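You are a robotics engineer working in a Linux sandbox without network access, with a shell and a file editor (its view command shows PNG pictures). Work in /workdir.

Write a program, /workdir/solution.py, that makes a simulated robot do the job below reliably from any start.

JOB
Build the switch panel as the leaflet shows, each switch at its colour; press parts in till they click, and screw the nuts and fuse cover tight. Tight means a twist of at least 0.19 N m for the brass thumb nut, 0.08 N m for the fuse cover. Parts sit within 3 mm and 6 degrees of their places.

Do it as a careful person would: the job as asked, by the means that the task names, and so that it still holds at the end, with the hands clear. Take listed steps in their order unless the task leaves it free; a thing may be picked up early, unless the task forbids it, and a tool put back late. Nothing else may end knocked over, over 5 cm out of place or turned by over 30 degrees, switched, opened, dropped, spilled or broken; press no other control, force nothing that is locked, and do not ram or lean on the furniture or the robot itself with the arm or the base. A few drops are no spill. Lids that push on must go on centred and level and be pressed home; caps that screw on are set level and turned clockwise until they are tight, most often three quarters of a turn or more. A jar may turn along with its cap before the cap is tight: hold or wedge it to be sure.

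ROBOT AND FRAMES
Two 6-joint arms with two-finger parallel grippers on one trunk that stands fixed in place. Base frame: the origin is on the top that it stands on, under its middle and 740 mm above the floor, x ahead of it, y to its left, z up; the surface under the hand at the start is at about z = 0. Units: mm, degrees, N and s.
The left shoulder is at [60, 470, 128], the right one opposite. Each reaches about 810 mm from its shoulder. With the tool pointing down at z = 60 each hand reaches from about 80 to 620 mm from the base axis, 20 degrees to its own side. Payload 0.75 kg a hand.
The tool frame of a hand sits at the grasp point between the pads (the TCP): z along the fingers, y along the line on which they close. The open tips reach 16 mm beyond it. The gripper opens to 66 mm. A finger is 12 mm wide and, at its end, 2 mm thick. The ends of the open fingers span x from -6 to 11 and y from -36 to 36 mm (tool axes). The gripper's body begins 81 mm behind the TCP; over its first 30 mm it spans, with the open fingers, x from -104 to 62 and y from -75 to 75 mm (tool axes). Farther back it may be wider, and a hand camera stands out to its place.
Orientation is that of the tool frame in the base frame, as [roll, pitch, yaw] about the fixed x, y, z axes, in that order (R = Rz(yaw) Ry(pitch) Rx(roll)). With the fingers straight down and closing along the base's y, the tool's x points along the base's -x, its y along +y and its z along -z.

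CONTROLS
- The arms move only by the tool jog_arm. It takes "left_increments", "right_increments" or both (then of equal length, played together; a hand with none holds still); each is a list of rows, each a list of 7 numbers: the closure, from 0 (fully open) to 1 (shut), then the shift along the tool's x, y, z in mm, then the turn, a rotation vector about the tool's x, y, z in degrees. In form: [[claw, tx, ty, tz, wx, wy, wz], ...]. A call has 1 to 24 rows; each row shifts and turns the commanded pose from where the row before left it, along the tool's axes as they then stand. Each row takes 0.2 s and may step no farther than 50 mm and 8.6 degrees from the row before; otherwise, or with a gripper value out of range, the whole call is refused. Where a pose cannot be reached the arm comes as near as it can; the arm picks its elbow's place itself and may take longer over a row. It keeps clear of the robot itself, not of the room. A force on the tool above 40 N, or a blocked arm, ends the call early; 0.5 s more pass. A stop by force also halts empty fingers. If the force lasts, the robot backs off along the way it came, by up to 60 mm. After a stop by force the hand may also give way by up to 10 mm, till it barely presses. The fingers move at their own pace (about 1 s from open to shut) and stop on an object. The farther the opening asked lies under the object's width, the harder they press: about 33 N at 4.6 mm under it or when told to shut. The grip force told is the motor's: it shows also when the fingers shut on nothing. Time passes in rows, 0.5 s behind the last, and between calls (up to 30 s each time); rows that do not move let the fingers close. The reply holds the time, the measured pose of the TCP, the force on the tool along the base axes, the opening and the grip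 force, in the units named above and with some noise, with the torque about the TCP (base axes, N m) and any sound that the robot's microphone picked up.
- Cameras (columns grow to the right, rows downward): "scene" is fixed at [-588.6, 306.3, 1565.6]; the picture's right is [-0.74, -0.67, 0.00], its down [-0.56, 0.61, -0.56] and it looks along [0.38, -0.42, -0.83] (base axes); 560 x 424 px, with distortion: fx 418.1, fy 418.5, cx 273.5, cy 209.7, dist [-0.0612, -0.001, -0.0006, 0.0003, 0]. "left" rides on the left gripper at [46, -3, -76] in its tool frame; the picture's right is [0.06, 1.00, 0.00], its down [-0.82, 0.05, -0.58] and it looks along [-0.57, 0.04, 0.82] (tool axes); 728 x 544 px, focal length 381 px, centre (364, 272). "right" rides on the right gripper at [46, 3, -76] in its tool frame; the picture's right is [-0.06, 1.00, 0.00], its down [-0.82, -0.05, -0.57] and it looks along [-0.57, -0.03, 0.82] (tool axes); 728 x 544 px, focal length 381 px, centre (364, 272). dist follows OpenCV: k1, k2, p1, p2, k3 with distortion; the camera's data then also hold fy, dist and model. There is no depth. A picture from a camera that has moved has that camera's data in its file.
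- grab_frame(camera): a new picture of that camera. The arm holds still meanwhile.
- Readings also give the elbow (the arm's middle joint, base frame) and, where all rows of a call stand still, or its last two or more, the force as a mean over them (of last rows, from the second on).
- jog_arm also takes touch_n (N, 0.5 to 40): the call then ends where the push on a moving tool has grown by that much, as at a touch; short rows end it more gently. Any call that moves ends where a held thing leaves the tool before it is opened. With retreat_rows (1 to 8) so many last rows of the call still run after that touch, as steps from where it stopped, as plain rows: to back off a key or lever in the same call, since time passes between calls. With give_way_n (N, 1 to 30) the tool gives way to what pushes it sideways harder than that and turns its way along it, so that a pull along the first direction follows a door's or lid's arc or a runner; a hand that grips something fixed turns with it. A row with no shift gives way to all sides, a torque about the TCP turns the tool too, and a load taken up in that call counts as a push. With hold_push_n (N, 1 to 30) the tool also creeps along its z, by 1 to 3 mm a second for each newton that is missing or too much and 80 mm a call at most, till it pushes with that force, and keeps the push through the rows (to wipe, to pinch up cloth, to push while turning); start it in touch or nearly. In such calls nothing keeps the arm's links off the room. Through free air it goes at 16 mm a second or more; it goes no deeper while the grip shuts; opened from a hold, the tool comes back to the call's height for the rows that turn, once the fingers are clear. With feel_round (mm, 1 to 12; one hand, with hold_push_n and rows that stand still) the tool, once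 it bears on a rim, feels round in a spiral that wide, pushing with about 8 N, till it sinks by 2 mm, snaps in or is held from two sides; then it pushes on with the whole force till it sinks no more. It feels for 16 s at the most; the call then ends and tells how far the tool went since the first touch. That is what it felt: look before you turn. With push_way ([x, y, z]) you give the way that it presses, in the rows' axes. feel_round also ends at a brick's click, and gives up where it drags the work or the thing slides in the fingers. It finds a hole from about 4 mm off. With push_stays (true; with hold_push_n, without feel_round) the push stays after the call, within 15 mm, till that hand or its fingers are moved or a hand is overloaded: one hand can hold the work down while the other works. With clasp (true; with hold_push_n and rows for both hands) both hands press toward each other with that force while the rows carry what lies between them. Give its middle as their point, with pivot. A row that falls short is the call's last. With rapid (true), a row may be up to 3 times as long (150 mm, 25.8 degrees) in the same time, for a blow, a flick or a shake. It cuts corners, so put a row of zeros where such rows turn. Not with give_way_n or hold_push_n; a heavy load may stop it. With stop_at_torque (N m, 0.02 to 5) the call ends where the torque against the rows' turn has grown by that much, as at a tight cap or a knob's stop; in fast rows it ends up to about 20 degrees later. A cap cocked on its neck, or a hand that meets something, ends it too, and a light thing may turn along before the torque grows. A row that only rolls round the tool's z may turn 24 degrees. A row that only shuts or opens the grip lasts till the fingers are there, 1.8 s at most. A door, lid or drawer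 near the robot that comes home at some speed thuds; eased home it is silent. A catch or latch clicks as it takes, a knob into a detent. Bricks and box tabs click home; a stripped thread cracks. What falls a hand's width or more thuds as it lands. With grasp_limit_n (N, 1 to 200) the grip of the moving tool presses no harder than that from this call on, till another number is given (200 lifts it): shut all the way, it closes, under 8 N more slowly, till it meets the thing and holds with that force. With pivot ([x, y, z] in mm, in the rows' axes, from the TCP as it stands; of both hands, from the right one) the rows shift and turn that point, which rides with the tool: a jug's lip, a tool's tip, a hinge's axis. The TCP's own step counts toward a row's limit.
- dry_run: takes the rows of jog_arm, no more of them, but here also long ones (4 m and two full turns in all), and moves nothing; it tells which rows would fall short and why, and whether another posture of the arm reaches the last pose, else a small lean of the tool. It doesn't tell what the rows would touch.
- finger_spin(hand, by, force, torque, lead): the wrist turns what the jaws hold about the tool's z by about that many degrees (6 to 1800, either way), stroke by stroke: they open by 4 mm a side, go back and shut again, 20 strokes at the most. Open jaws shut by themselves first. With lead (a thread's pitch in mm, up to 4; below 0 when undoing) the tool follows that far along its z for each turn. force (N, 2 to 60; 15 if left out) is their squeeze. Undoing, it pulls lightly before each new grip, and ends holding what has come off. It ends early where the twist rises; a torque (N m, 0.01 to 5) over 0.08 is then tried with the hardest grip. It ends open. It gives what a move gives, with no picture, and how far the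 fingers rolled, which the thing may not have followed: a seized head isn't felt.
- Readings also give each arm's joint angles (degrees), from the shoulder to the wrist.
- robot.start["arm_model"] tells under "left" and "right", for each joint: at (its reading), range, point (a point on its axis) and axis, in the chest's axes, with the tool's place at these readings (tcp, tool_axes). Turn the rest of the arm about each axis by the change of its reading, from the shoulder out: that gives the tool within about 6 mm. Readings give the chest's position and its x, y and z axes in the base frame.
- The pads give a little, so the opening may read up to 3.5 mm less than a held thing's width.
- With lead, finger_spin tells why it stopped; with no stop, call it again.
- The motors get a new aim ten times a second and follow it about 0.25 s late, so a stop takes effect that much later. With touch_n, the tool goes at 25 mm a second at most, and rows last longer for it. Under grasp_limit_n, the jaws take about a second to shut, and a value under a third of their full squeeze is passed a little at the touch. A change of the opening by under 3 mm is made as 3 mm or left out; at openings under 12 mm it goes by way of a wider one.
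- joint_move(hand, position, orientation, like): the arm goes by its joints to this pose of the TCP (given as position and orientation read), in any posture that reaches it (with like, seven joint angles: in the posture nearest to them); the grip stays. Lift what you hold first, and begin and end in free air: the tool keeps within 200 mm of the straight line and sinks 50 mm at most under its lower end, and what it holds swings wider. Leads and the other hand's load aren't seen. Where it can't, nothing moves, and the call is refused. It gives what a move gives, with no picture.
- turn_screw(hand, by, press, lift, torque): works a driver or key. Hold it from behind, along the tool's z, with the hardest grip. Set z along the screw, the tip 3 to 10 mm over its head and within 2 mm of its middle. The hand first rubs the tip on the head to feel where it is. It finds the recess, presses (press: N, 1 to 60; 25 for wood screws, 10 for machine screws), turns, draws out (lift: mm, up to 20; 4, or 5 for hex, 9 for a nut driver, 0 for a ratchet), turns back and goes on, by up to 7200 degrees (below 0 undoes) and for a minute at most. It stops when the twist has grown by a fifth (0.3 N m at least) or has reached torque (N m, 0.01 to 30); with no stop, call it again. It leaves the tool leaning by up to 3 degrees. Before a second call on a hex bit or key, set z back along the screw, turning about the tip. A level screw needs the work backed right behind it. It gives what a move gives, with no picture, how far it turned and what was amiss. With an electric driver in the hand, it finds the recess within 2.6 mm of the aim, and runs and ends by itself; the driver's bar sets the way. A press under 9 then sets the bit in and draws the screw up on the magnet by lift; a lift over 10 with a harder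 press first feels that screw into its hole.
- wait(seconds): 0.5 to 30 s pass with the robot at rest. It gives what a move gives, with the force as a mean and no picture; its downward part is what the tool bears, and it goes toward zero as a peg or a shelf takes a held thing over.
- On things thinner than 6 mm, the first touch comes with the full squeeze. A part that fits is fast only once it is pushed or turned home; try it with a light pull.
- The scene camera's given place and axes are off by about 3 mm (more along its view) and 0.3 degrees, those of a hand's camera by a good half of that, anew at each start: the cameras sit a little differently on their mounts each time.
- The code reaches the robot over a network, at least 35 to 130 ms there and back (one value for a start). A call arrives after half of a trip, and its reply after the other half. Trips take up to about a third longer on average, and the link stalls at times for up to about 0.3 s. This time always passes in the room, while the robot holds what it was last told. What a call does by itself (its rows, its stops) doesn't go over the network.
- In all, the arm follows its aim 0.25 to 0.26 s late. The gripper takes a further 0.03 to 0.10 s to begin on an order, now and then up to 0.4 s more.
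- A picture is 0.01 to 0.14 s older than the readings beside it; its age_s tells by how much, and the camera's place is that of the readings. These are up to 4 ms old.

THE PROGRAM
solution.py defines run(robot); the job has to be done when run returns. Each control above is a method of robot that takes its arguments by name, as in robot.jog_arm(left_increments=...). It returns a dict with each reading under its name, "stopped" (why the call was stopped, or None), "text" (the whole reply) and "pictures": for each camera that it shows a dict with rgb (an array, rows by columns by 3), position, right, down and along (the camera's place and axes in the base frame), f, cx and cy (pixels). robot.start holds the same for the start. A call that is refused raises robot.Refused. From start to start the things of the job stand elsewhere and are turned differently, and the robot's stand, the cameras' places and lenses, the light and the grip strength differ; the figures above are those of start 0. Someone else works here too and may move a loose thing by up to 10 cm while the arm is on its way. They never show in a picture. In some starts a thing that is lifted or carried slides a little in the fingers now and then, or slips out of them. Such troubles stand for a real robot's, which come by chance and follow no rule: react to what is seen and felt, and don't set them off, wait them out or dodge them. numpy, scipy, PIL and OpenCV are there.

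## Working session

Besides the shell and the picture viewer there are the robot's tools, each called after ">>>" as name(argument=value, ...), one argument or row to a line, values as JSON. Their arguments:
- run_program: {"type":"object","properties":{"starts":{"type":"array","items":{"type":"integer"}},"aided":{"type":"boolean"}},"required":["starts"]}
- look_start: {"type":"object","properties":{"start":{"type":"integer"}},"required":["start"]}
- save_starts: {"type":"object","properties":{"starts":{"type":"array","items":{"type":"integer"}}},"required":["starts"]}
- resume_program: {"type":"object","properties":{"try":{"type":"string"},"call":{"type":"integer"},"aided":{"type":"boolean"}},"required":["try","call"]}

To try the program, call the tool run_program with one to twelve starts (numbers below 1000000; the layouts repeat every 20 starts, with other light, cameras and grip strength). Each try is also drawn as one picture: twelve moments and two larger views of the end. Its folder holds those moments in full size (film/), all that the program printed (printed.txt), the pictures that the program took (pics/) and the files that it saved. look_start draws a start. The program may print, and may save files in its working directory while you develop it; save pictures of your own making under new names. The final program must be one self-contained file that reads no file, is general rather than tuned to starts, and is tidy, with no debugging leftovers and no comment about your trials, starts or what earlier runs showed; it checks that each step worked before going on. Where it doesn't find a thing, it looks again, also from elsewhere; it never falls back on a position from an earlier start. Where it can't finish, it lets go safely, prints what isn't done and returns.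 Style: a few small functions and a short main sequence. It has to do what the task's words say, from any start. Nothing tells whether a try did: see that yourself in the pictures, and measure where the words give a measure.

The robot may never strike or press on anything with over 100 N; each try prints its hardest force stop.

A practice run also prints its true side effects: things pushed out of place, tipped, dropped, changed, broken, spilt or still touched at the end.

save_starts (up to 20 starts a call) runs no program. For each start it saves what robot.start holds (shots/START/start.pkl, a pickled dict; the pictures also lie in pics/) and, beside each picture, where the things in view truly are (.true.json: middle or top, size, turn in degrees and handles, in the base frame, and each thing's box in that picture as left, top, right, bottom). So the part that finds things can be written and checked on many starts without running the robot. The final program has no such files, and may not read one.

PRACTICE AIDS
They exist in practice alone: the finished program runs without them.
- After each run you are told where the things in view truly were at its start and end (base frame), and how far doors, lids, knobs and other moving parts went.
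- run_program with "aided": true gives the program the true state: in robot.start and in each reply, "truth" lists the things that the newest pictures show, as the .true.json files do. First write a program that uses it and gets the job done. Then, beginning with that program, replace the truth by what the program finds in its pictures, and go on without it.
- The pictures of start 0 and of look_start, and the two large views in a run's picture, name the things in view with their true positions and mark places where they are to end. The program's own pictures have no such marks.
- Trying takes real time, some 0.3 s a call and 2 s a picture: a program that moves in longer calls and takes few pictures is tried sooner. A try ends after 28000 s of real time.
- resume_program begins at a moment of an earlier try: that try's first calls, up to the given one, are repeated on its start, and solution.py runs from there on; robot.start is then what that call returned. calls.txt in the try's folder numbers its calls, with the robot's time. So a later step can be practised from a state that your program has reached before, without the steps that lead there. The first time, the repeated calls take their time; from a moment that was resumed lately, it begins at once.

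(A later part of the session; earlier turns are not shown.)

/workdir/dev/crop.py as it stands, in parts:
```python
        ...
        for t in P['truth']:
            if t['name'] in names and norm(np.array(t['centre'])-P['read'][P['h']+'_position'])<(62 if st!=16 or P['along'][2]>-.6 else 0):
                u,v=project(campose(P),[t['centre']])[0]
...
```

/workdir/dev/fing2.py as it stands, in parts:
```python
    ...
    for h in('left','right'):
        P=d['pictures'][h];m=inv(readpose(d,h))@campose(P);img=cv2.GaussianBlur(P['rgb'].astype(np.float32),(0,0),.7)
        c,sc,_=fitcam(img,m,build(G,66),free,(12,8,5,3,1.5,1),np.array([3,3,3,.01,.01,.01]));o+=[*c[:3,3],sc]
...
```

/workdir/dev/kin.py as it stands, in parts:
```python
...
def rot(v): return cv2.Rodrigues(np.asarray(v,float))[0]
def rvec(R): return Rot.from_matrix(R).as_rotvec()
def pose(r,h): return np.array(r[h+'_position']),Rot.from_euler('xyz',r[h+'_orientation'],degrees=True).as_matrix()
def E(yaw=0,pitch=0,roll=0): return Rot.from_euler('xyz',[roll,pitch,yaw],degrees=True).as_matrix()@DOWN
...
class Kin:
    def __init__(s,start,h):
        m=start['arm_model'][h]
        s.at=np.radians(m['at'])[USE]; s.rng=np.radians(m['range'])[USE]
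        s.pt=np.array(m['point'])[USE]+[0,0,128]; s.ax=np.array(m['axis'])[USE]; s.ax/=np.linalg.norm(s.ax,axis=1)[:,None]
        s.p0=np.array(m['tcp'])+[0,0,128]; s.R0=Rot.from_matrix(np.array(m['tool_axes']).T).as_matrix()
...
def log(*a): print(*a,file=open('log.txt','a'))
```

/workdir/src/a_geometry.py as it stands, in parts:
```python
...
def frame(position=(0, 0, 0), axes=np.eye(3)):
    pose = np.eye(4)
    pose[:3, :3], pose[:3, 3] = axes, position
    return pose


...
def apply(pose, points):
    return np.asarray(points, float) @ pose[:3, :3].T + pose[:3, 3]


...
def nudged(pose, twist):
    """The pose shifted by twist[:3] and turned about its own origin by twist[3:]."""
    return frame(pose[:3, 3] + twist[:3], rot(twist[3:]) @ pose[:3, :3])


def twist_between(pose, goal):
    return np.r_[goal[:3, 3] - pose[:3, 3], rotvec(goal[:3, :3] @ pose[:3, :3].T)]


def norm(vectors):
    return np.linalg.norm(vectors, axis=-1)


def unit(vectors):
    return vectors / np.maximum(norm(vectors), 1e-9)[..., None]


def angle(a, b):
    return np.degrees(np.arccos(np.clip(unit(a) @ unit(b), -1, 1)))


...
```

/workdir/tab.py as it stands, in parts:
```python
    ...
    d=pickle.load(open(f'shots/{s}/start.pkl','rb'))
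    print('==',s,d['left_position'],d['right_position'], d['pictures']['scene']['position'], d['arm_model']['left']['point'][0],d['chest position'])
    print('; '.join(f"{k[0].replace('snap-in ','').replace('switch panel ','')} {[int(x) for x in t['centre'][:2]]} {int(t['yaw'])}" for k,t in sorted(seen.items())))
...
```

```bash
cd /workdir; cat > src/b_shapes.py <<'E'


# ---------------------------------------------------------------- shapes

class Shape:
    """Upright boxes and tubes, with the edges that a camera sees on them."""

    def __init__(self):
        self.edges = np.zeros((0, 6))
        self.boxes, self.tubes = [], []

    def line(self, a, b):
        step = np.subtract(b, a)
        count = int(norm(step) / 1.2 + 1.37)
        points = a + np.outer((np.arange(count) + 0.5) / count, step)
        self.edges = np.vstack([self.edges, np.c_[points, np.tile(unit(step), (count, 1))]])
        return self

    def rect(self, x, y, size_x, size_y, z):
        corners = [(x + i * size_x / 2, y + j * size_y / 2, z) for i, j in ((1, 1), (1, -1), (-1, -1), (-1, 1))]
        for i in range(4):
            self.line(corners[i - 1], corners[i])
        return self

    def ring(self, x, y, diameter, z):
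        turn = np.linspace(0, 2 * np.pi, int(diameter * 3 + 8.37), endpoint=False)
        out = np.c_[np.cos(turn), np.sin(turn), 0 * turn]
        self.edges = np.vstack([self.edges, np.c_[out * diameter / 2 + (x, y, z), np.cross(Z, out)]])
        return self

    def solid(self, x, y, size_x, size_y, foot, top):
        self.boxes.append(np.array([[x - size_x / 2, y - size_y / 2, foot], [x + size_x / 2, y + size_y / 2, top]]))
        return self

    def box(self, x, y, size_x, size_y, foot, top, all_edges=False):
        self.solid(x, y, size_x, size_y, foot, top).rect(x, y, size_x, size_y, top)
        if all_edges:
            self.rect(x, y, size_x, size_y, foot)
            for i, j in itertools.product((-0.5, 0.5), repeat=2):
                self.line((x + i * size_x, y + j * size_y, foot), (x + i * size_x, y + j * size_y, top))
        return self

    def tube(self, x, y, diameter, foot, top, all_edges=True):
        self.tubes.append((x, y, diameter / 2, foot, top))
        if all_edges:
            self.ring(x, y, diameter, foot)
        return self.ring(x, y, diameter, top)

    def outline(self, eye):
        """Edge points and their directions, with the flanks of the tubes as seen from eye."""
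        parts = [self.edges]
        for x, y, radius, foot, top in self.tubes:
            half = np.arccos(radius / max(np.hypot(eye[0] - x, eye[1] - y), radius))
            heights = np.linspace(foot + 0.5, top - 0.5, int(top - foot + 0.63))
            for turn in np.arctan2(eye[1] - y, eye[0] - x) + np.array([half, -half]):
                flank = np.tile([x + radius * np.cos(turn), y + radius * np.sin(turn), 0, *Z], (len(heights), 1))
                flank[:, 2] = heights
                parts.append(flank)
        return np.vstack(parts)

    def hides(self, eye, points, skin=0.15):
        """Which of the points the shape, shrunk by skin, hides from eye."""
        rays = (points - eye + 1e-9).T
        hidden = np.zeros(len(points), bool)
        for low, high in self.boxes:
            a, b = (low + skin - eye)[:, None] / rays, (high - skin - eye)[:, None] / rays
            hidden |= np.minimum(a, b).max(0, initial=0) < np.maximum(a, b).min(0, initial=1)
        for x, y, radius, foot, top in self.tubes:
            offset, square = eye[:2] - (x, y), rays[0] ** 2 + rays[1] ** 2
            middle = -(offset @ rays[:2]) / square
            half = np.sqrt(np.maximum(middle ** 2 - (offset @ offset - (radius - skin) ** 2) / square, 0))
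            a, b = (foot + skin - eye[2]) / rays[2], (top - skin - eye[2]) / rays[2]
            enter, leave = np.maximum(middle - half, np.minimum(a, b)), np.minimum(middle + half, np.maximum(a, b))
            hidden |= np.maximum(enter, 0) < np.minimum(leave, 1)
        return hidden

    def distance(self, points):
        """The least distance from the points to the shape; negative inside it."""
        gaps = [np.maximum(low - points, points - high) for low, high in self.boxes]
        gaps += [np.c_[norm(points[:, :2] - (x, y)) - radius, np.maximum(foot - points[:, 2], points[:, 2] - top)]
                 for x, y, radius, foot, top in self.tubes]
        return min((norm(np.maximum(gap, 0)) + np.minimum(gap.max(1), 0)).min(initial=1e3) for gap in gaps)

    def hulls(self):
        """The corner points of each solid."""
        turn = np.arange(16) * np.pi / 8
        return [np.array(list(itertools.product(*box.T))) for box in self.boxes] + [
            np.array([(x + radius * np.cos(a), y + radius * np.sin(a), z) for a in turn for z in (foot, top)])
            for x, y, radius, foot, top in self.tubes]


# Sections through a finger in the tool frame: x from and to, y from and to (from the opening outward), z.
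FINGER = np.array([(-2.4, 7.4, 0, 2.5, 16), (-11.6, 14, 2.5, 13, -10), (-22.2, 21, 4.2, 24, -40),
                   (-28, 28, 5, 25, -49), (-28, 26, 7, 25, -70)])


def finger_hulls(gap):
    return [np.array([(x, side * (y + gap / 2), row[4]) for row in FINGER[i:i + 2] for x in row[:2] for y in row[2:4]])
            for side in (1, -1) for i in range(len(FINGER) - 1)]


def finger_edges(gap):
    shape = Shape()
    for side in (1, -1):
        far, near, back, outer, outer_back = (np.array(
            [(-2.4, 0, 16), (7.4, 0, 16), (-22.2, 5.4, -40), (7.4, 2.55, 16), (12.8, 12.9, -10)]
        ) + Y * gap / 2) * (1, side, 1)
        shape.line(far, near).line(far, back).line(outer, outer_back)
    return shape


def grid(*axes):
    return np.array(list(itertools.product(*axes)), float)


def hand_points(gap):
    """Points on the fingers, the gripper's body and the camera, in the tool frame."""
    sections = np.vstack([np.linspace(a, b, 5) for a, b in zip(FINGER, FINGER[1:])])
    finger = np.vstack([grid(np.linspace(*row[:2], 3), row[2:4] + gap / 2, row[4:]) for row in sections])
    return np.vstack([finger, finger * (1, -1, 1), grid((-25, 35), np.linspace(-75, 75, 7), (-81,)),
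                      grid((62,), (-20, 0, 20), (-72, -100)), grid((-104, -65), (-25, 0, 25), (-100, -150))])


def board_shape():
    shape = Shape().box(0, 0, 320, 720, 0, 15).box(-60, 265, 40, 140, 15, 33).box(-110, -240, 40, 90, 15, 30.8)
    for side in (1, -1):
        shape.box(-65, side * 147.7, 36, 13.8, 15, 21)
        for x in (-100, -30):
            shape.box(x, side * 98.3, 13.5, 30, 15, 21)
    return shape


def housing_shape():
    shape = Shape().rect(0, 0, 58, 280, 38).rect(0, 0, 40, 244, 38).solid(0, 0, 58, 280, 0, 3)
    for side in (1, -1):
        shape.solid(side * 24.5, 0, 9, 280, 0, 38).solid(0, side * 131, 58, 18, 0, 38)
        shape.tube(0, side * 131, 4, 38, 53, False)
        for y in (97.5, 42.5, 15.5, -23.5, -48.5, -79.5):
            shape.line((-19, y + side * 1.5, 6), (19, y + side * 1.5, 6))
    return shape


def fascia_shape():
    shape = Shape().box(0, 0, 58, 280, 0, 6, True).tube(0, -86, 14, 6, 14).ring(0, -86, 6.4, 14)
    for y in (96, 64, 32):
        shape.ring(0, y, 19.4, 6).rect(20, y, 8, 22, 6)
    for y, diameter in ((131, 5.1), (-4, 6.9), (-42, 21.9), (-131, 5.1)):
        shape.ring(0, y, diameter, 6)
    return shape.solid(0, -86, 10, 10, -14, 0)
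E
cat > src/d_vision.py <<'E'


# ---------------------------------------------------------------- pictures

class View:
    """A hand camera's picture, its pose over the board and what the fingers leave free of it."""

    def __init__(self, picture, joints, mount, gap):
        self.image = cv2.GaussianBlur(picture["rgb"].astype(np.float32), (0, 0), 0.7)
        self.focal, self.centre = picture["f"], np.array([picture["cx"], picture["cy"]]) - 0.5
        self.joints, self.camera, self.maps = joints, mount, {}
        self.free = ~self.cover(finger_hulls(gap), 5)
        self.free[:4] = self.free[-4:] = self.free[:, :4] = self.free[:, -4:] = False

    def project(self, points):
        local = apply(inv(self.camera), points)
        return local[..., :2] / np.maximum(local[..., 2:], 1) * self.focal + self.centre

    def pixel(self, uv):
        rows, columns = self.image.shape[:2]
        return np.clip(uv[..., 1] + 0.5, 0, rows - 1).astype(int), np.clip(uv[..., 0] + 0.5, 0, columns - 1).astype(int)

    def cover(self, hulls, margin=0):
        """The pixels that convex solids cover."""
        mask = np.zeros(self.image.shape[:2], np.uint8)
        for hull in hulls:
            cv2.fillConvexPoly(mask, cv2.convexHull(self.project(hull).round().astype(np.int32)), 1)
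        return cv2.dilate(mask, np.ones((2 * margin + 1,) * 2)) > 0

    def shows(self, points, blockers=()):
        seen = self.free[self.pixel(self.project(points))]
        for thing in blockers:
            into = inv(thing.pose)
            seen[seen] = ~thing.shape.hides(apply(into, self.camera[:3, 3]), apply(into, points[seen]))
        return seen

    def edges(self, shape, pose, blockers=(), spacing=3):
        """The visible edge points of a shape: in space, in the picture, and their normals there."""
        eye = apply(inv(pose), self.camera[:3, 3])
        edges = shape.outline(eye)
        edges = edges[self.shows(apply(pose, edges[:, :3]), blockers)]
        edges = edges[~shape.hides(eye, edges[:, :3])]
        uv = self.project(apply(pose, edges[:, :3]))
        _, kept = np.unique(uv // spacing @ (1, 1000), return_index=True)
        along = unit(self.project(apply(pose, edges[kept, :3] + 0.1 * edges[kept, 3:])) - uv[kept])
        return apply(pose, edges[kept, :3]), uv[kept], along[:, ::-1] * (-1, 1)

    def steps(self, uv, normals, reach):
        """Where the colour steps along each normal, and how clearly (0 to 1)."""
        offsets = np.arange(-reach - 2, reach + 3)
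        lines = uv[:, None] + offsets[:, None] * normals[:, None]
        along = (normals[:, ::-1] * (1, -1))[:, None]
        profile = sum(cv2.remap(self.image, np.float32(lines + side * along), None, cv2.INTER_LINEAR,
                                borderMode=cv2.BORDER_REPLICATE) for side in (-1.5, 0, 1.5)) / 3
        slope = norm(profile[:, 2:] - profile[:, :-2])
        before, here, after = slope[:, :-2], slope[:, 1:-1], slope[:, 2:]
        places = offsets[2:-2] + np.clip(0.5 * (before - after) / np.minimum(before - 2 * here + after, -1e-6), -1, 1)
        contrast = (here / (0.07 * norm(profile[:, 2:-2]) + 5)) ** 2
        return places, (here >= before) * (here > after) * contrast / (contrast + 1)

    def edge_map(self, blur):
        """For eight directions of the normal: how much more edge lies near each pixel than around it."""
        if blur not in self.maps:
            level = np.log(cv2.GaussianBlur(self.image, (0, 0), 1) + 25)
            dx, dy = cv2.Sobel(level, -1, 1, 0), cv2.Sobel(level, -1, 0, 1)
            xx, yy, xy = (np.einsum("ijk,ijk->ij", a, b) for a, b in ((dx, dx), (dy, dy), (dx, dy)))
            layers = []
            for turn in np.arange(8, dtype=np.float32) * np.pi / 4:
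                edge = np.maximum((xx - yy) * np.cos(turn) + 2 * xy * np.sin(turn), 0) / (xx + yy + 0.1) * self.free
                around = cv2.blur(edge, (8 * blur + 1,) * 2)
                layers.append((cv2.GaussianBlur(edge, (0, 0), blur) - 0.6 * around) * self.free)
            self.maps[blur] = np.array(layers)
        return self.maps[blur]


def direction_index(normals):
    return np.round(np.arctan2(normals[..., 1], normals[..., 0]) / np.pi * 8).astype(int) % 8


class Fit:
    """Moves things together about a pivot until their edges lie on edges of the views."""

    def __init__(self, views, things, pivot, covariance, blockers=(), widths=(5, 2.5, 1.2), twist=np.zeros(6)):
        self.views, self.things, self.pivot, self.twist = views, things, frame(pivot), twist
        self.blockers = list(dict.fromkeys([*things, *blockers]))
        self.quality, self.count, self.information = 0, 0, np.zeros((6, 6))
        prior = np.linalg.inv(covariance)
        for width in widths:
            found = list(self.measure(int(2.5 * width + 2)))
            if found:
                self.solve(*map(np.vstack, zip(*found)), width, prior)

    @property
    def motion(self):
        return nudged(self.pivot, self.twist) @ inv(self.pivot)

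    @property
    def evidence(self):
        return (self.quality - 0.35) * self.count

    def measure(self, reach):
        for view, thing in itertools.product(self.views, self.things):
            others = [other.moved(self.motion) if other in self.things else other
                      for other in self.blockers if other is not thing]
            points, uv, normals = view.edges(thing.shape, self.motion @ thing.pose, others)
            if len(points):
                by_shift = np.array([((view.project(points + 0.01 * axis) - uv) * normals).sum(1) * 100
                                     for axis in (X, Y, Z)]).T
                by_turn = np.radians(np.cross(points - self.pivot[:3, 3] - self.twist[:3], by_shift))
                yield (np.c_[by_shift, by_turn], *view.steps(uv, normals, reach))

    def solve(self, slopes, places, clarity, width, prior):
        change = np.zeros(6)
        for _ in range(6):
            weights = clarity * np.exp(-0.5 * ((places - (slopes @ change)[:, None]) / width) ** 2)
            total = weights.sum(1) + 1e-9
            trust = total / (total + 0.3) / (1.5 * width) ** 2
            self.information = slopes.T @ (slopes * trust[:, None])
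            pull = slopes.T @ (trust * (weights * places).sum(1) / total) - prior @ self.twist
            change = np.linalg.solve(self.information + prior, pull)
        self.twist = self.twist + change
        self.quality, self.count = weights.max(1).mean(), len(slopes)


def spread(shift, turn):
    """Covariance of a twist from its standard deviations in mm and degrees."""
    return np.diag(np.r_[np.ones(3) * shift, np.ones(3) * turn] ** 2)


def wide_fit(view, things, pivot, covariance):
    """A fit for when the things may lie far from where they are expected in the picture."""
    edges = np.vstack([np.c_[apply(thing.pose, thing.shape.edges[::13, :3]),
                             thing.shape.edges[::13, 3:] @ thing.pose[:3, :3].T] for thing in things])
    points, directions = np.float32(edges[:, :3] - pivot), edges[:, 3:]
    along = view.project(edges[:, :3] + directions) - view.project(edges[:, :3])
    layers = direction_index(along[:, ::-1] * (-1, 1))

    def score(twists):
        turns = np.float32(Rotation.from_rotvec(-twists[:, 3:], degrees=True).as_matrix())
        uv = view.project(points @ turns + (pivot + twists[:, None, :3]))
        return view.edge_map(4)[(layers, *view.pixel(uv))].sum(1)

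    random = np.random.default_rng(0)
    twists = np.zeros((1, 6))
    for count, scale, kept in ((6000, 1, 100), (30, 0.25, 40), (50, 0.1, 12), (80, 0.04, 3)):
        twists = np.repeat(twists, count, 0)
        twists += scale * random.multivariate_normal(np.zeros(6), covariance, len(twists))
        scores = np.concatenate([score(batch) for batch in np.array_split(twists, 30)])
        twists = twists[np.argsort(-scores)[:kept]]
    fits = [Fit([view], things, pivot, covariance, widths=(8, 5, 3, 2, 1.2), twist=twist) for twist in twists]
    return max(fits, key=lambda fit: fit.evidence)
E
cat > src/e_arm.py <<'E'


# ---------------------------------------------------------------- arms

class Trouble(Exception):
    """A step did not work out."""


class Chain:
    """The geometry of one arm, and its calibration against the board. Joint angles are in degrees."""

    def __init__(self, start, side):
        model = start["arm_model"][side]
        points = np.array(model["point"]) + start["chest position"]
        self.shoulder, self.sign = points[1], np.sign(model["axis"][0][2])
        upper = points[3] - points[1]
        self.upper, self.fore = norm(upper), norm(points[5] - points[3])
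        self.hand = norm(np.subtract(model["tcp"], model["point"][5]))
        outward = rot(Z * self.sign * model["at"][0]) @ X
        self.crank = np.degrees(np.arctan2(upper @ outward, upper[2])) - model["at"][1]
        self.limits = np.delete(model["range"], 2, 0) + (4.0, -4.0)
        self.limits[2, 0], self.limits[3], self.limits[4, 0] = self.crank + 8, (-110, 110), 10
        self.reported_mount = inv(self.read_pose(start, side)) @ self.camera_pose(start["pictures"][side])
        self.mount = self.reported_mount
        # The base's twist in the board frame, the joints' offsets and the twist of the camera on its mount.
        self.errors = np.r_[-X * WORK_DISTANCE, np.zeros(15)]
        self.doubt = np.diag(np.r_[60, 60, 5, 0.5, 0.5, 3, 1.5, 1, 1.5, 4, 4, 4, [0.5] * 3, [0.25] * 3] ** 2)

    @staticmethod
    def read_pose(reply, side):
        axes = Rotation.from_euler("xyz", reply[side + "_orientation"], degrees=True).as_matrix()
        return frame(reply[side + "_position"], axes)

    @staticmethod
    def camera_pose(picture):
        axes = np.transpose([picture["right"], picture["down"], picture["along"]])
        return frame(picture["position"], Rotation.from_matrix(axes).as_matrix())

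    def forward(self, joints):
        """The tool's pose as the robot reads it."""
        upper = rot(Z * self.sign * joints[0]) @ rot(Y * (joints[1] + self.crank))
        fore = upper @ rot(Y * (joints[2] - self.crank))
        hand = fore @ rot(Z * self.sign * joints[3]) @ rot(Y * joints[4]) @ rot(Z * self.sign * joints[5])
        return frame(self.shoulder + self.upper * upper[:, 2] + self.fore * fore[:, 2] + self.hand * hand[:, 2], hand)

    def inverse(self, pose):
        wrist = pose[:3, 3] - self.hand * pose[:3, 2] - self.shoulder
        bend = np.arccos(np.clip((wrist @ wrist - self.upper ** 2 - self.fore ** 2) / (2 * self.upper * self.fore), -1, 1))
        lean = np.arctan2(norm(wrist[:2]), wrist[2])
        lean -= np.arctan2(self.fore * np.sin(bend), self.upper + self.fore * np.cos(bend))
        bearing, lean, bend = np.degrees([np.arctan2(wrist[1], wrist[0]), lean, bend])
        hand = (rot(Z * bearing) @ rot(Y * (lean + bend))).T @ pose[:3, :3]
        roll, spin = np.degrees([np.arctan2(hand[1, 2], hand[0, 2]), np.arctan2(hand[2, 1], -hand[2, 0])])
        return np.array([self.sign * bearing, lean - self.crank, bend + self.crank,
                         self.sign * roll, angle(hand[:, 2], Z), self.sign * spin])

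    def tool_at(self, joints, errors=None):
        """The tool's true pose in the board frame."""
        errors = self.errors if errors is None else errors
        return nudged(frame(), errors[:6]) @ self.forward(joints + errors[6:12])

    def camera_at(self, joints, errors=None):
        errors = self.errors if errors is None else errors
        return self.tool_at(joints, errors) @ nudged(self.mount, errors[12:])

    def joints_for(self, pose):
        return self.inverse(inv(nudged(frame(), self.errors[:6])) @ pose) - self.errors[6:12]

    def leeway(self, pose):
        """By how many degrees the joints stay within their limits at this pose."""
        joints = self.joints_for(pose)
        return min((joints - self.limits[:, 0]).min(), (self.limits[:, 1] - joints).min())

    def jacobian(self, joints):
        pose = self.tool_at(joints)
        return np.array([twist_between(pose, self.tool_at(joints + 0.01 * axis)) * 100 for axis in np.eye(6)]).T

    @property
    def foot(self):
        return apply(nudged(frame(), self.errors[:6]), self.shoulder * (1, 1, 0))

    def find_mount(self, picture, gap):
        """Correct the camera's place on the hand by where its picture shows the fingers."""
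        view = View(picture, None, self.reported_mount, gap)
        view.free[4:-4, 4:-4] = True
        fingers = [Thing("fingers", finger_edges(gap), frame())]
        fits = [Fit([view], fingers, 16 * Z, spread(3, 0.01), widths=(8, 5, 3, 1.2), twist=np.r_[x, np.zeros(5)])
                for x in (-4, 0, 4)]
        self.mount = inv(max(fits, key=lambda fit: fit.quality).motion) @ self.reported_mount

    def calibrate(self, view, landmarks, blockers=()):
        """Place the view by the landmarks it shows, and refine the arm's errors with it (a Kalman step)."""
        view.camera = self.camera_at(view.joints)
        pivot = view.camera[:3, 3]
        slopes = np.array([twist_between(view.camera, self.camera_at(view.joints, self.errors + 0.01 * axis)) * -100
                           for axis in np.eye(18)]).T
        covariance = slopes @ self.doubt @ slopes.T + spread(0.2, 0.05)
        if np.trace(covariance[3:, 3:]) > 1 or np.trace(covariance[:3, :3]) > 25:
            fit = wide_fit(view, landmarks, pivot, covariance)
        else:
            fit = Fit([view], landmarks, pivot, covariance, blockers, (4, 2, 1.2))
        if fit.quality < 0.42 or fit.count < 60:
            return fit
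        gain = self.doubt @ slopes.T
        self.errors = self.errors + gain @ np.linalg.solve(covariance, fit.twist)
        self.doubt = self.doubt - gain @ np.linalg.solve(fit.information @ covariance + np.eye(6), fit.information) @ gain.T
        self.doubt = (self.doubt + self.doubt.T) / 2
        view.camera = inv(fit.motion) @ view.camera
        return fit
E
cat > src/c_kit.py <<'E'


# ---------------------------------------------------------------- the kit

WORK_DISTANCE = 320


class Thing:
    def __init__(self, name, shape, pose=None):
        self.name, self.shape, self.pose = name, shape, pose

    def moved(self, motion):
        return Thing(self.name, self.shape, motion @ self.pose)
E
cat > dev/load.py <<'E'
import os
os.environ['OPENBLAS_NUM_THREADS']='1';os.environ['OMP_NUM_THREADS']='1'
import glob,pickle,sys,time
for f in sorted(glob.glob('/workdir/src/*.py')): exec(compile(open(f).read(),f,'exec'))
np.set_printoptions(suppress=True,linewidth=200,precision=2);cv2.setNumThreads(1)
def overlay(view,things,sc=1,box=None,blockers=None):
    im=cv2.resize(view.image[...,::-1].astype(np.uint8),None,fx=sc,fy=sc,interpolation=cv2.INTER_CUBIC)
    for t in things:
        for u,v in (view.edges(t.shape,t.pose,[o for o in (things if blockers is None else blockers) if o is not t])[1]+.5)*sc: im[int(v),int(u)]=(0,255,0)
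    if box is not None:
        u,v=(view.project(np.array(box[0]))+.5)*sc; im=cv2.getRectSubPix(im,(box[1],box[1]),(float(u),float(v)))
    return np.ascontiguousarray(im[::-1,::-1])
def sheet(T,cols,f='/workdir/pics/m.png'):
    T=list(T)
    while len(T)%cols:T.append(T[0]*0)
    cv2.imwrite(f,np.vstack([np.hstack(T[i:i+cols]) for i in range(0,len(T),cols)]))
E
cat > dev/t_cal.py <<'E'
exec(open('/workdir/dev/load.py').read())
LM=[Thing('board',board_shape(),frame()),Thing('housing',housing_shape(),frame((-65,0,15))),Thing('fascia',fascia_shape(),frame((50,0,37)))]
out=[]
for st in(16,6,1):
    S=pickle.load(open(f'shots/{st}/start.pkl','rb'));L=pickle.load(open(f'runs/004_start{st}/log.pkl','rb'))
    for h in('left','right'):
        C=Chain(S,h);C.find_mount(S['pictures'][h],66);D=C.doubt.copy()
        PP=[P for P in L if P['h']==h];V=[View(P,C.inverse(C.camera_pose(P)@inv(C.reported_mount)),C.mount,66) for P in PP]
        for ps in range(2):
            C.doubt=D.copy() if ps==0 else np.minimum(D,.5);o=[];t=time.time()
            for v in V[:(4,99)[ps]]:
                p=C.camera_at(v.joints);f=C.calibrate(v,LM);M=frame([0,-25,100]);o.append('%.2f/%.1f'%(f.quality,norm(twist_between(p@M,v.camera@M)[:3])))
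            print(st,h,'%.1fs'%(time.time()-t),*o)
        print(C.errors)
        for v,P in zip(V,PP): v.maps={};v.image=v.image.astype(np.uint8);out.append((st,v.__dict__,P['truth']))
pickle.dump(out,open('dev/views.pkl','wb'))
E
python3 dev/t_cal.py
```

```text
16 left 0.8s 0.87/67.1 0.88/4.9 0.87/1.5 0.85/0.8
16 left 0.6s 0.87/3.0 0.88/3.1 0.87/1.2 0.85/0.7 0.81/0.9 0.82/0.8 0.83/0.7 0.83/0.3 0.93/0.4 0.92/0.7 0.88/0.3 0.87/0.4 0.90/0.3 0.85/0.2 0.89/0.4 0.88/0.5 0.91/0.5 0.90/0.7 0.90/0.4
[-359.15   40.81   -2.07    0.29   -0.02    0.5     0.2    -0.23    0.27    0.84    1.79   -3.32    1.03   -0.06    0.14    0.03   -0.03   -0.01]
16 right 0.7s 0.81/63.8 0.78/3.9 0.79/1.3 0.76/1.3
16 right 0.7s 0.81/1.7 0.78/1.7 0.79/0.7 0.76/0.2 0.73/0.9 0.75/0.4 0.73/0.4 0.74/0.3 0.87/0.2 0.81/0.5 0.82/0.2 0.78/0.2 0.77/0.7 0.74/0.3 0.69/0.3 0.59/0.1 0.67/0.3 0.75/0.2 0.70/0.2 0.82/0.4 0.82/0.1
[-370.81   41.98   -0.1    -0.22   -0.24   -0.1     0.64    0.23    0.25   -2.03   -0.93    0.16    0.98    0.07    0.15   -0.05   -0.06    0.08]
6 left 0.7s 0.81/65.1 0.79/1.5 0.80/0.9 0.81/0.6
6 left 0.6s 0.81/0.5 0.79/0.8 0.80/0.4 0.81/0.3 0.77/0.3 0.76/0.4 0.75/0.2 0.76/0.5 0.88/0.6 0.88/0.6 0.74/0.2 0.70/0.1 0.83/0.4 0.77/0.7 0.81/0.1 0.62/0.3 0.72/0.2
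[-363.5    42.37    1.31   -0.05   -0.22    0.86   -0.18    0.08    0.25    3.42   -0.64   -0.85    0.4    -0.58    0.21   -0.32    0.18    0.08]
6 right 0.7s 0.81/67.4 0.84/2.5 0.84/0.9 0.85/2.2
6 right 0.7s 0.81/1.4 0.85/0.7 0.84/0.8 0.86/0.5 0.80/0.4 0.80/0.4 0.81/0.8 0.77/0.3 0.90/0.4 0.89/0.6 0.81/0.5 0.70/0.3 0.87/0.1 0.45/0.2 0.64/0.6 0.57/0.4 0.76/0.3 0.81/0.2 0.77/0.5 0.88/0.5 0.90/0.3 0.75/0.3 0.81/0.1
[-354.02   41.18   -1.66   -0.23    0.84   -2.43    1.85   -0.84   -0.37    1.51    0.14    2.25    0.61   -0.26    0.43   -0.11    0.01    0.1 ]
1 left 0.7s 0.89/58.3 0.89/1.2 0.87/0.3 0.83/1.3
1 left 0.6s 0.89/1.0 0.90/1.0 0.87/0.3 0.83/0.1 0.82/0.3 0.82/0.3 0.79/0.3 0.85/0.4 0.91/0.5 0.89/0.4 0.90/0.1 0.93/0.1 0.92/0.5 0.90/0.5 0.85/0.4 0.86/0.5 0.84/0.5
[-281.42  -14.     -4.81    0.67   -0.1    -1.63    0.01   -0.22    0.37   -5.78   -0.05    0.08    1.18    0.27    0.68    0.02   -0.28   -0.01]
1 right 0.7s 0.88/53.4 0.88/4.0 0.84/2.1 0.86/0.5
1 right 0.6s 0.88/2.2 0.88/1.4 0.84/1.1 0.87/0.3 0.82/0.2 0.81/0.3 0.77/0.4 0.83/0.2 0.88/0.4 0.89/0.3 0.84/0.2 0.81/0.2 0.86/0.5 0.86/0.1 0.77/0.1 0.89/0.4 0.76/0.1 0.79/0.4 0.76/0.1 0.80/0.2 0.75/0.5
[-282.05  -11.65   -4.     -0.42    0.48    1.72   -1.28   -0.35   -0.86   -1.55    2.33    4.18    1.11   -0.26    0.28   -0.21   -0.18    0.03]
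```

```bash
cd /workdir; python3 - <<'E'
s=open('src/b_shapes.py').read()
s=s.replace("[(-2.4, 7.4, 0, 2.5, 16), (-11.6, 14, 2.5, 13, -10), (-22.2, 21, 4.2, 24, -40),\n                   (-28, 28, 5, 25, -49), (-28, 26, 7, 25, -70)]","[(-1.5, 8.3, 0, 2.5, 16), (-10.7, 15, 2.5, 13, -10), (-21.3, 22, 4.2, 24, -40),\n                   (-27, 29, 5, 25, -49), (-27, 27, 7, 25, -70)]")
s=s.replace("[(-2.4, 0, 16), (7.4, 0, 16), (-22.2, 5.4, -40), (7.4, 2.55, 16), (12.8, 12.9, -10)]","[(-1.5, 0, 16), (8.3, 0, 16), (-21.3, 5.4, -40), (8.3, 2.55, 16), (13.7, 12.9, -10)]")
open('src/b_shapes.py','w').write(s)
E
cat > dev/t_dims.py <<'E'
exec(open('/workdir/dev/load.py').read())
VV=[]
for st,d,tr in pickle.load(open('dev/views.pkl','rb')):
    v=View.__new__(View);v.__dict__=d;v.image=v.image.astype(np.float32);VV.append((st,v,tr))
def driver(g):
    s=Shape().box(0,0,g.a,g.b,0,g.h,True)
    for k in range(-4,5): s.rect(0,k*g.p,g.l,g.w,14)
    return s
def block(g):
    s=Shape().box(0,0,g.a,g.b,0,g.h,True)
    for x in(-1,0,1):
        for y in(-1,1): s.ring(x*g.x,y*g.y,g.d,11)
    return s
M={'led driver':(driver,dict(a=38,b=50,h=14,p=4.4,l=23,w=1.6)),'terminal block':(block,dict(a=38,b=26,h=10.5,x=12,y=6,d=5)),
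'dimmer unit':(lambda g:Shape().box(0,0,g.a,g.b,0,g.h,True).tube(0,0,g.d,g.h+2,g.t,False).ring(0,0,g.n,g.h+2),dict(a=38,b=34,h=22,d=6,t=51,n=9.5)),
'brass thumb nut':(lambda g:Shape().tube(0,0,g.d,g.f,g.t).tube(0,0,g.c,0,g.f-1).ring(0,0,g.b,g.t2).ring(0,0,g.b,0),dict(d=22,f=4.5,t=12.5,c=12,b=4,t2=13)),
'dimmer knob':(lambda g:Shape().tube(0,0,g.d,0,g.t).ring(0,0,g.b,0),dict(d=20,t=15.5,b=5)),
'fuse cover':(lambda g:Shape().tube(0,0,g.d,0,g.t),dict(d=18,t=19.5)),
'blue snap-in switch':(lambda g:Shape().tube(0,0,g.d,g.f,g.t).tube(0,0,g.d2,g.t,g.t2),dict(d=23,f=19,t=21.5,d2=17,t2=25)),
'round outlet':(lambda g:Shape().tube(0,0,g.d,g.f,g.t).tube(0,0,g.d2,g.t,g.t2).ring(0,0,g.b,g.t2),dict(d=28,f=18,t=21.5,d2=13,t2=24,b=5.5)),
'fuse':(lambda g:Shape().tube(0,0,g.d,g.f,g.t),dict(d=6.2,f=25,t=32))}
T=[]
for name,(mk,G) in M.items():
    B=lambda G:mk(type('g',(),G));K=list(G);obs={}
    for st,v,tr in VV:
        b=np.array([t for t in tr if 'board' in t['name']][0]['centre'])*[1,1,0]
        for t in tr:
            if t['name']==name and t['tilt'] in(0,180):
                p=frame([*(t['centre']-b)[:2],t['foot_top_z'][t['tilt']>0]],rot(Z*(t['yaw']+90))@rot(X*t['tilt']))
                if norm(v.camera[:3,3]-p[:3,3])<210 and v.shows(p[None,:3,3])[0]: obs.setdefault((st,*t['centre']),[p,[]])[1].append(v)
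    for w in(5,4,3,3,2,2,1.5,1.5,1.2,1.2):
        S=B(G);H=np.eye(len(K));g=np.zeros(len(K));q=[]
        for o in obs.values():
            f=Fit(o[1],[Thing('',S,o[0])],o[0][:3,3],spread([1,1,.05],[.1,.1,1]),widths=(w,));o[0]=f.motion@o[0];q.append(f.quality)
            for v in o[1]:
                eye=apply(inv(o[0]),v.camera[:3,3]);e=S.outline(eye);m=v.shows(apply(o[0],e[:,:3]))&~S.hides(eye,e[:,:3]);e=e[m]
                pr=lambda x:v.project(apply(o[0],x));uv=pr(e[:,:3]);n=unit(pr(e[:,:3]+.1*e[:,3:])-uv)[:,::-1]*(-1,1)
                off,cl=v.steps(uv,n,int(2.5*w+2));ww=cl*np.exp(-.5*(off/w)**2);W=ww.sum(1)+1e-9;r=(ww*off).sum(1)/W;W=W/(W+.3)
                J=np.stack([((pr(B({**G,k:G[k]+1e-5}).outline(eye)[m,:3])-uv)*n).sum(1)*1e5 for k in K],1);H+=J.T@(J*W[:,None]);g+=J.T@(W*r)
        for k,x in zip(K,np.linalg.solve(H,g)):G[k]+=x*1.3
    print(name,{k:round(float(x),1) for k,x in G.items()},np.array(q))
    vs=sorted([(norm(v.camera[:3,3]-o[0][:3,3]),v,o[0]) for o in obs.values() for v in o[1]],key=lambda x:x[0])
    d,v,p=vs[0];T.append(overlay(v,[Thing('',S,p)],2,(apply(p,[0,0,15]),340)))
sheet(T,5)
E
python3 dev/t_dims.py
```

```text
led driver {'a': 37.6, 'b': 49.5, 'h': 14.0, 'p': 4.0, 'l': 26.0, 'w': 0.0} [0.85 0.82]
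terminal block {'a': 37.3, 'b': 25.3, 'h': 10.9, 'x': 12.2, 'y': 6.2, 'd': 1.7} [0.7  0.64 0.72]
dimmer unit {'a': 37.2, 'b': 33.1, 'h': 21.9, 'd': 6.0, 't': 50.1, 'n': 9.1} [0.69]
brass thumb nut {'d': 23.7, 'f': 4.0, 't': 13.2, 'c': 13.9, 'b': 4.6, 't2': 13.4} [0.74 0.69 0.72 0.8  0.67]
dimmer knob {'d': 23.1, 't': 16.0, 'b': 5.9} [0.41 0.47 0.42]
fuse cover {'d': 20.9, 't': 20.3} [0.52 0.52 0.58]
blue snap-in switch {'d': 23.0, 'f': 19.8, 't': 21.8, 'd2': 16.4, 't2': 24.8} [0.78 0.7  0.76]
round outlet {'d': 27.9, 'f': 17.8, 't': 21.0, 'd2': 13.5, 't2': 23.9, 'b': 5.4} [0.74 0.6  0.74]Traceback (most recent call last):
  File "/workdir/dev/t_dims.py", line 38, in <module>
    off,cl=v.steps(uv,n,int(2.5*w+2));ww=cl*np.exp(-.5*(off/w)**2);W=ww.sum(1)+1e-9;r=(ww*off).sum(1)/W;W=W/(W+.3)
           ~~~~~~~^^^^^^^^^^^^^^^^^^^
  File "/workdir/src/d_vision.py", line 53, in steps
    profile = sum(cv2.remap(self.image, np.float32(lines + side * along), None, cv2.INTER_LINEAR,
              ~~~^^^^^^^^^^^^^^^^^^^^^^^^^^^^^^^^^^^^^^^^^^^^^^^^^^^^^^^^^^^^^^^^^^^^^^^^^^^^^^^^
                            borderMode=cv2.BORDER_REPLICATE) for side in (-1.5, 0, 1.5)) / 3
                            ^^^^^^^^^^^^^^^^^^^^^^^^^^^^^^^^^^^^^^^^^^^^^^^^^^^^^^^^^^^^
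  File "/workdir/src/d_vision.py", line 53, in <genexpr>
    profile = sum(cv2.remap(self.image, np.float32(lines + side * along), None, cv2.INTER_LINEAR,
                  ~~~~~~~~~^^^^^^^^^^^^^^^^^^^^^^^^^^^^^^^^^^^^^^^^^^^^^^^^^^^^^^^^^^^^^^^^^^^^^^
                            borderMode=cv2.BORDER_REPLICATE) for side in (-1.5, 0, 1.5)) / 3
                            ^^^^^^^^^^^^^^^^^^^^^^^^^^^^^^^^
cv2.error: OpenCV(4.12.0) /io/opencv/modules/imgproc/src/imgwarp.cpp:1703: error: (-215:Assertion failed) !_map1.empty() in function 'remap'
```

View /workdir/pics/m.png

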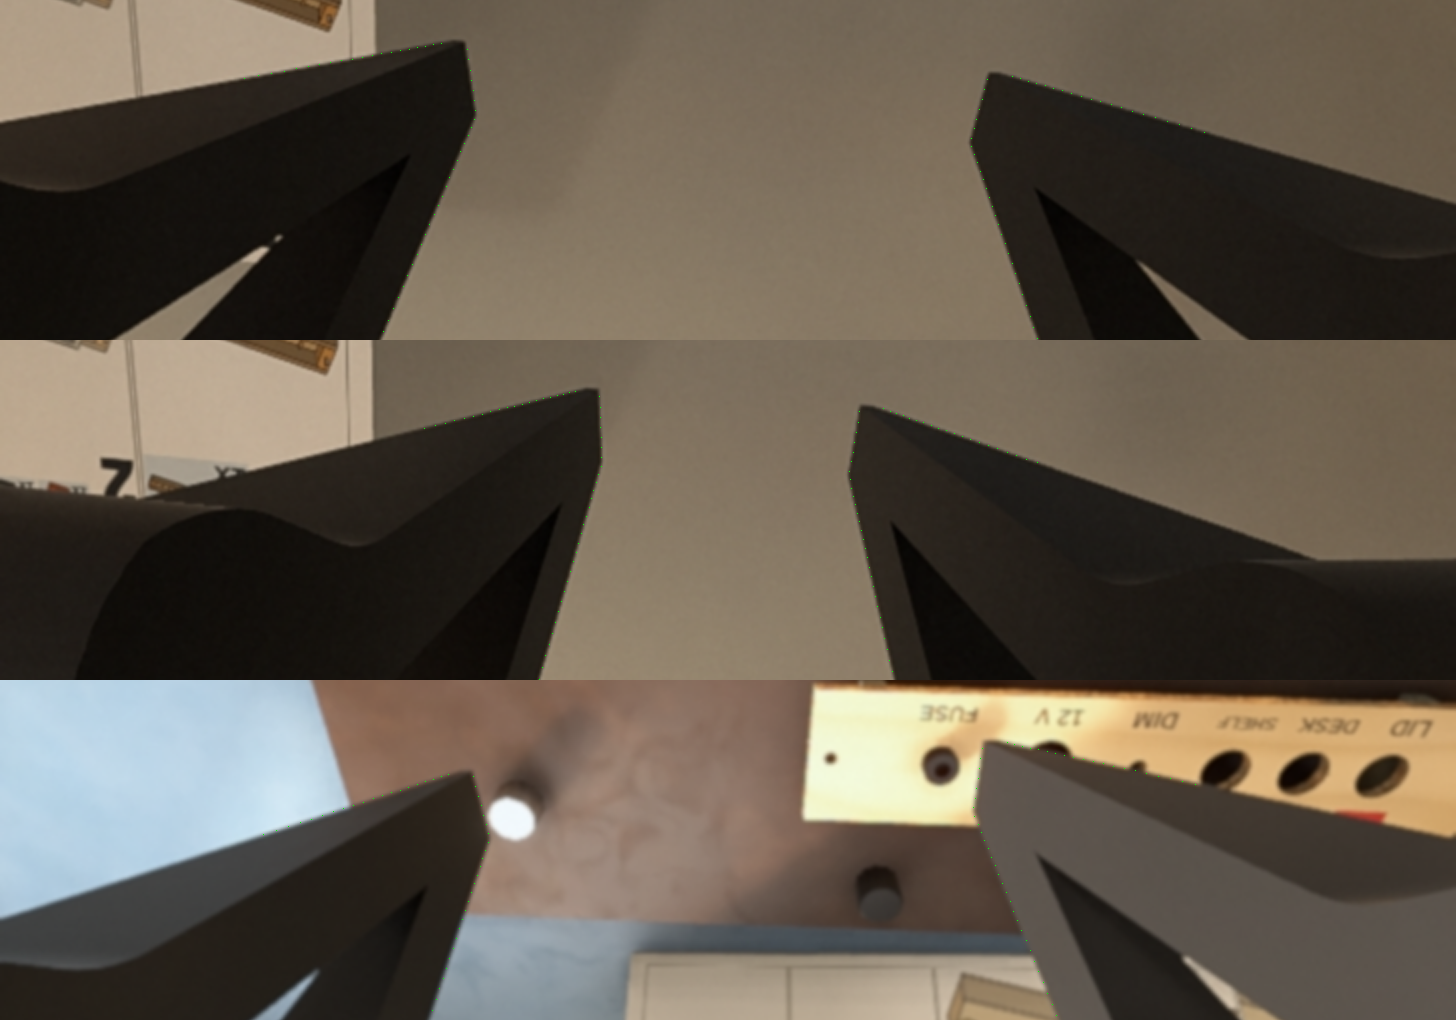

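```bash
cd /workdir; rm pics/m.png; sed -i "s/p=4.4,l=23,w=1.6/p=4,l=26,w=1.6/; s/x=12,y=6,d=5/x=12.3,y=6.2,d=5.8/; s/dict(d=20,t=15.5,b=5)/dict(d=23.3,t=16,b=6,d2=22)/; s/Shape().tube(0,0,g.d,0,g.t).ring(0,0,g.b,0)/Shape().tube(0,0,g.d,0,g.t).ring(0,0,g.b,0)/; s/dict(d=18,t=19.5)/dict(d=21.4,t=20)/; s/;e=e\[m\]$/;e=e[m]\n                if not len(e): continue/; s/for w in(5,4,3,3,2,2,/for w in(3,2,2,2,1.5,1.5,/" dev/t_dims.py; python3 dev/t_dims.py
```

```text
led driver {'a': 37.8, 'b': 49.8, 'h': 13.3, 'p': 4.0, 'l': 26.0, 'w': 1.5} [0.95 0.91]
terminal block {'a': 37.3, 'b': 25.2, 'h': 10.9, 'x': 12.2, 'y': 6.3, 'd': 3.3} [0.71 0.59 0.71]
dimmer unit {'a': 37.1, 'b': 33.1, 'h': 22.0, 'd': 6.0, 't': 50.0, 'n': 9.1} [0.7]
brass thumb nut {'d': 23.7, 'f': 4.0, 't': 13.1, 'c': 13.9, 'b': 4.6, 't2': 13.3} [0.74 0.69 0.72 0.8  0.67]
dimmer knob {'d': 23.7, 't': 15.2, 'b': 6.0, 'd2': 22.0} [0.39 0.46 0.62]
fuse cover {'d': 20.9, 't': 20.3} [0.52 0.52 0.59]
blue snap-in switch {'d': 23.0, 'f': 19.9, 't': 21.8, 'd2': 16.4, 't2': 24.8} [0.78 0.7  0.77]
round outlet {'d': 27.9, 'f': 17.9, 't': 21.1, 'd2': 13.5, 't2': 24.0, 'b': 5.4} [0.74 0.6  0.75]
fuse {'d': 5.7, 'f': 26.3, 't': 32.0} [0.71 0.64 0.66]
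```

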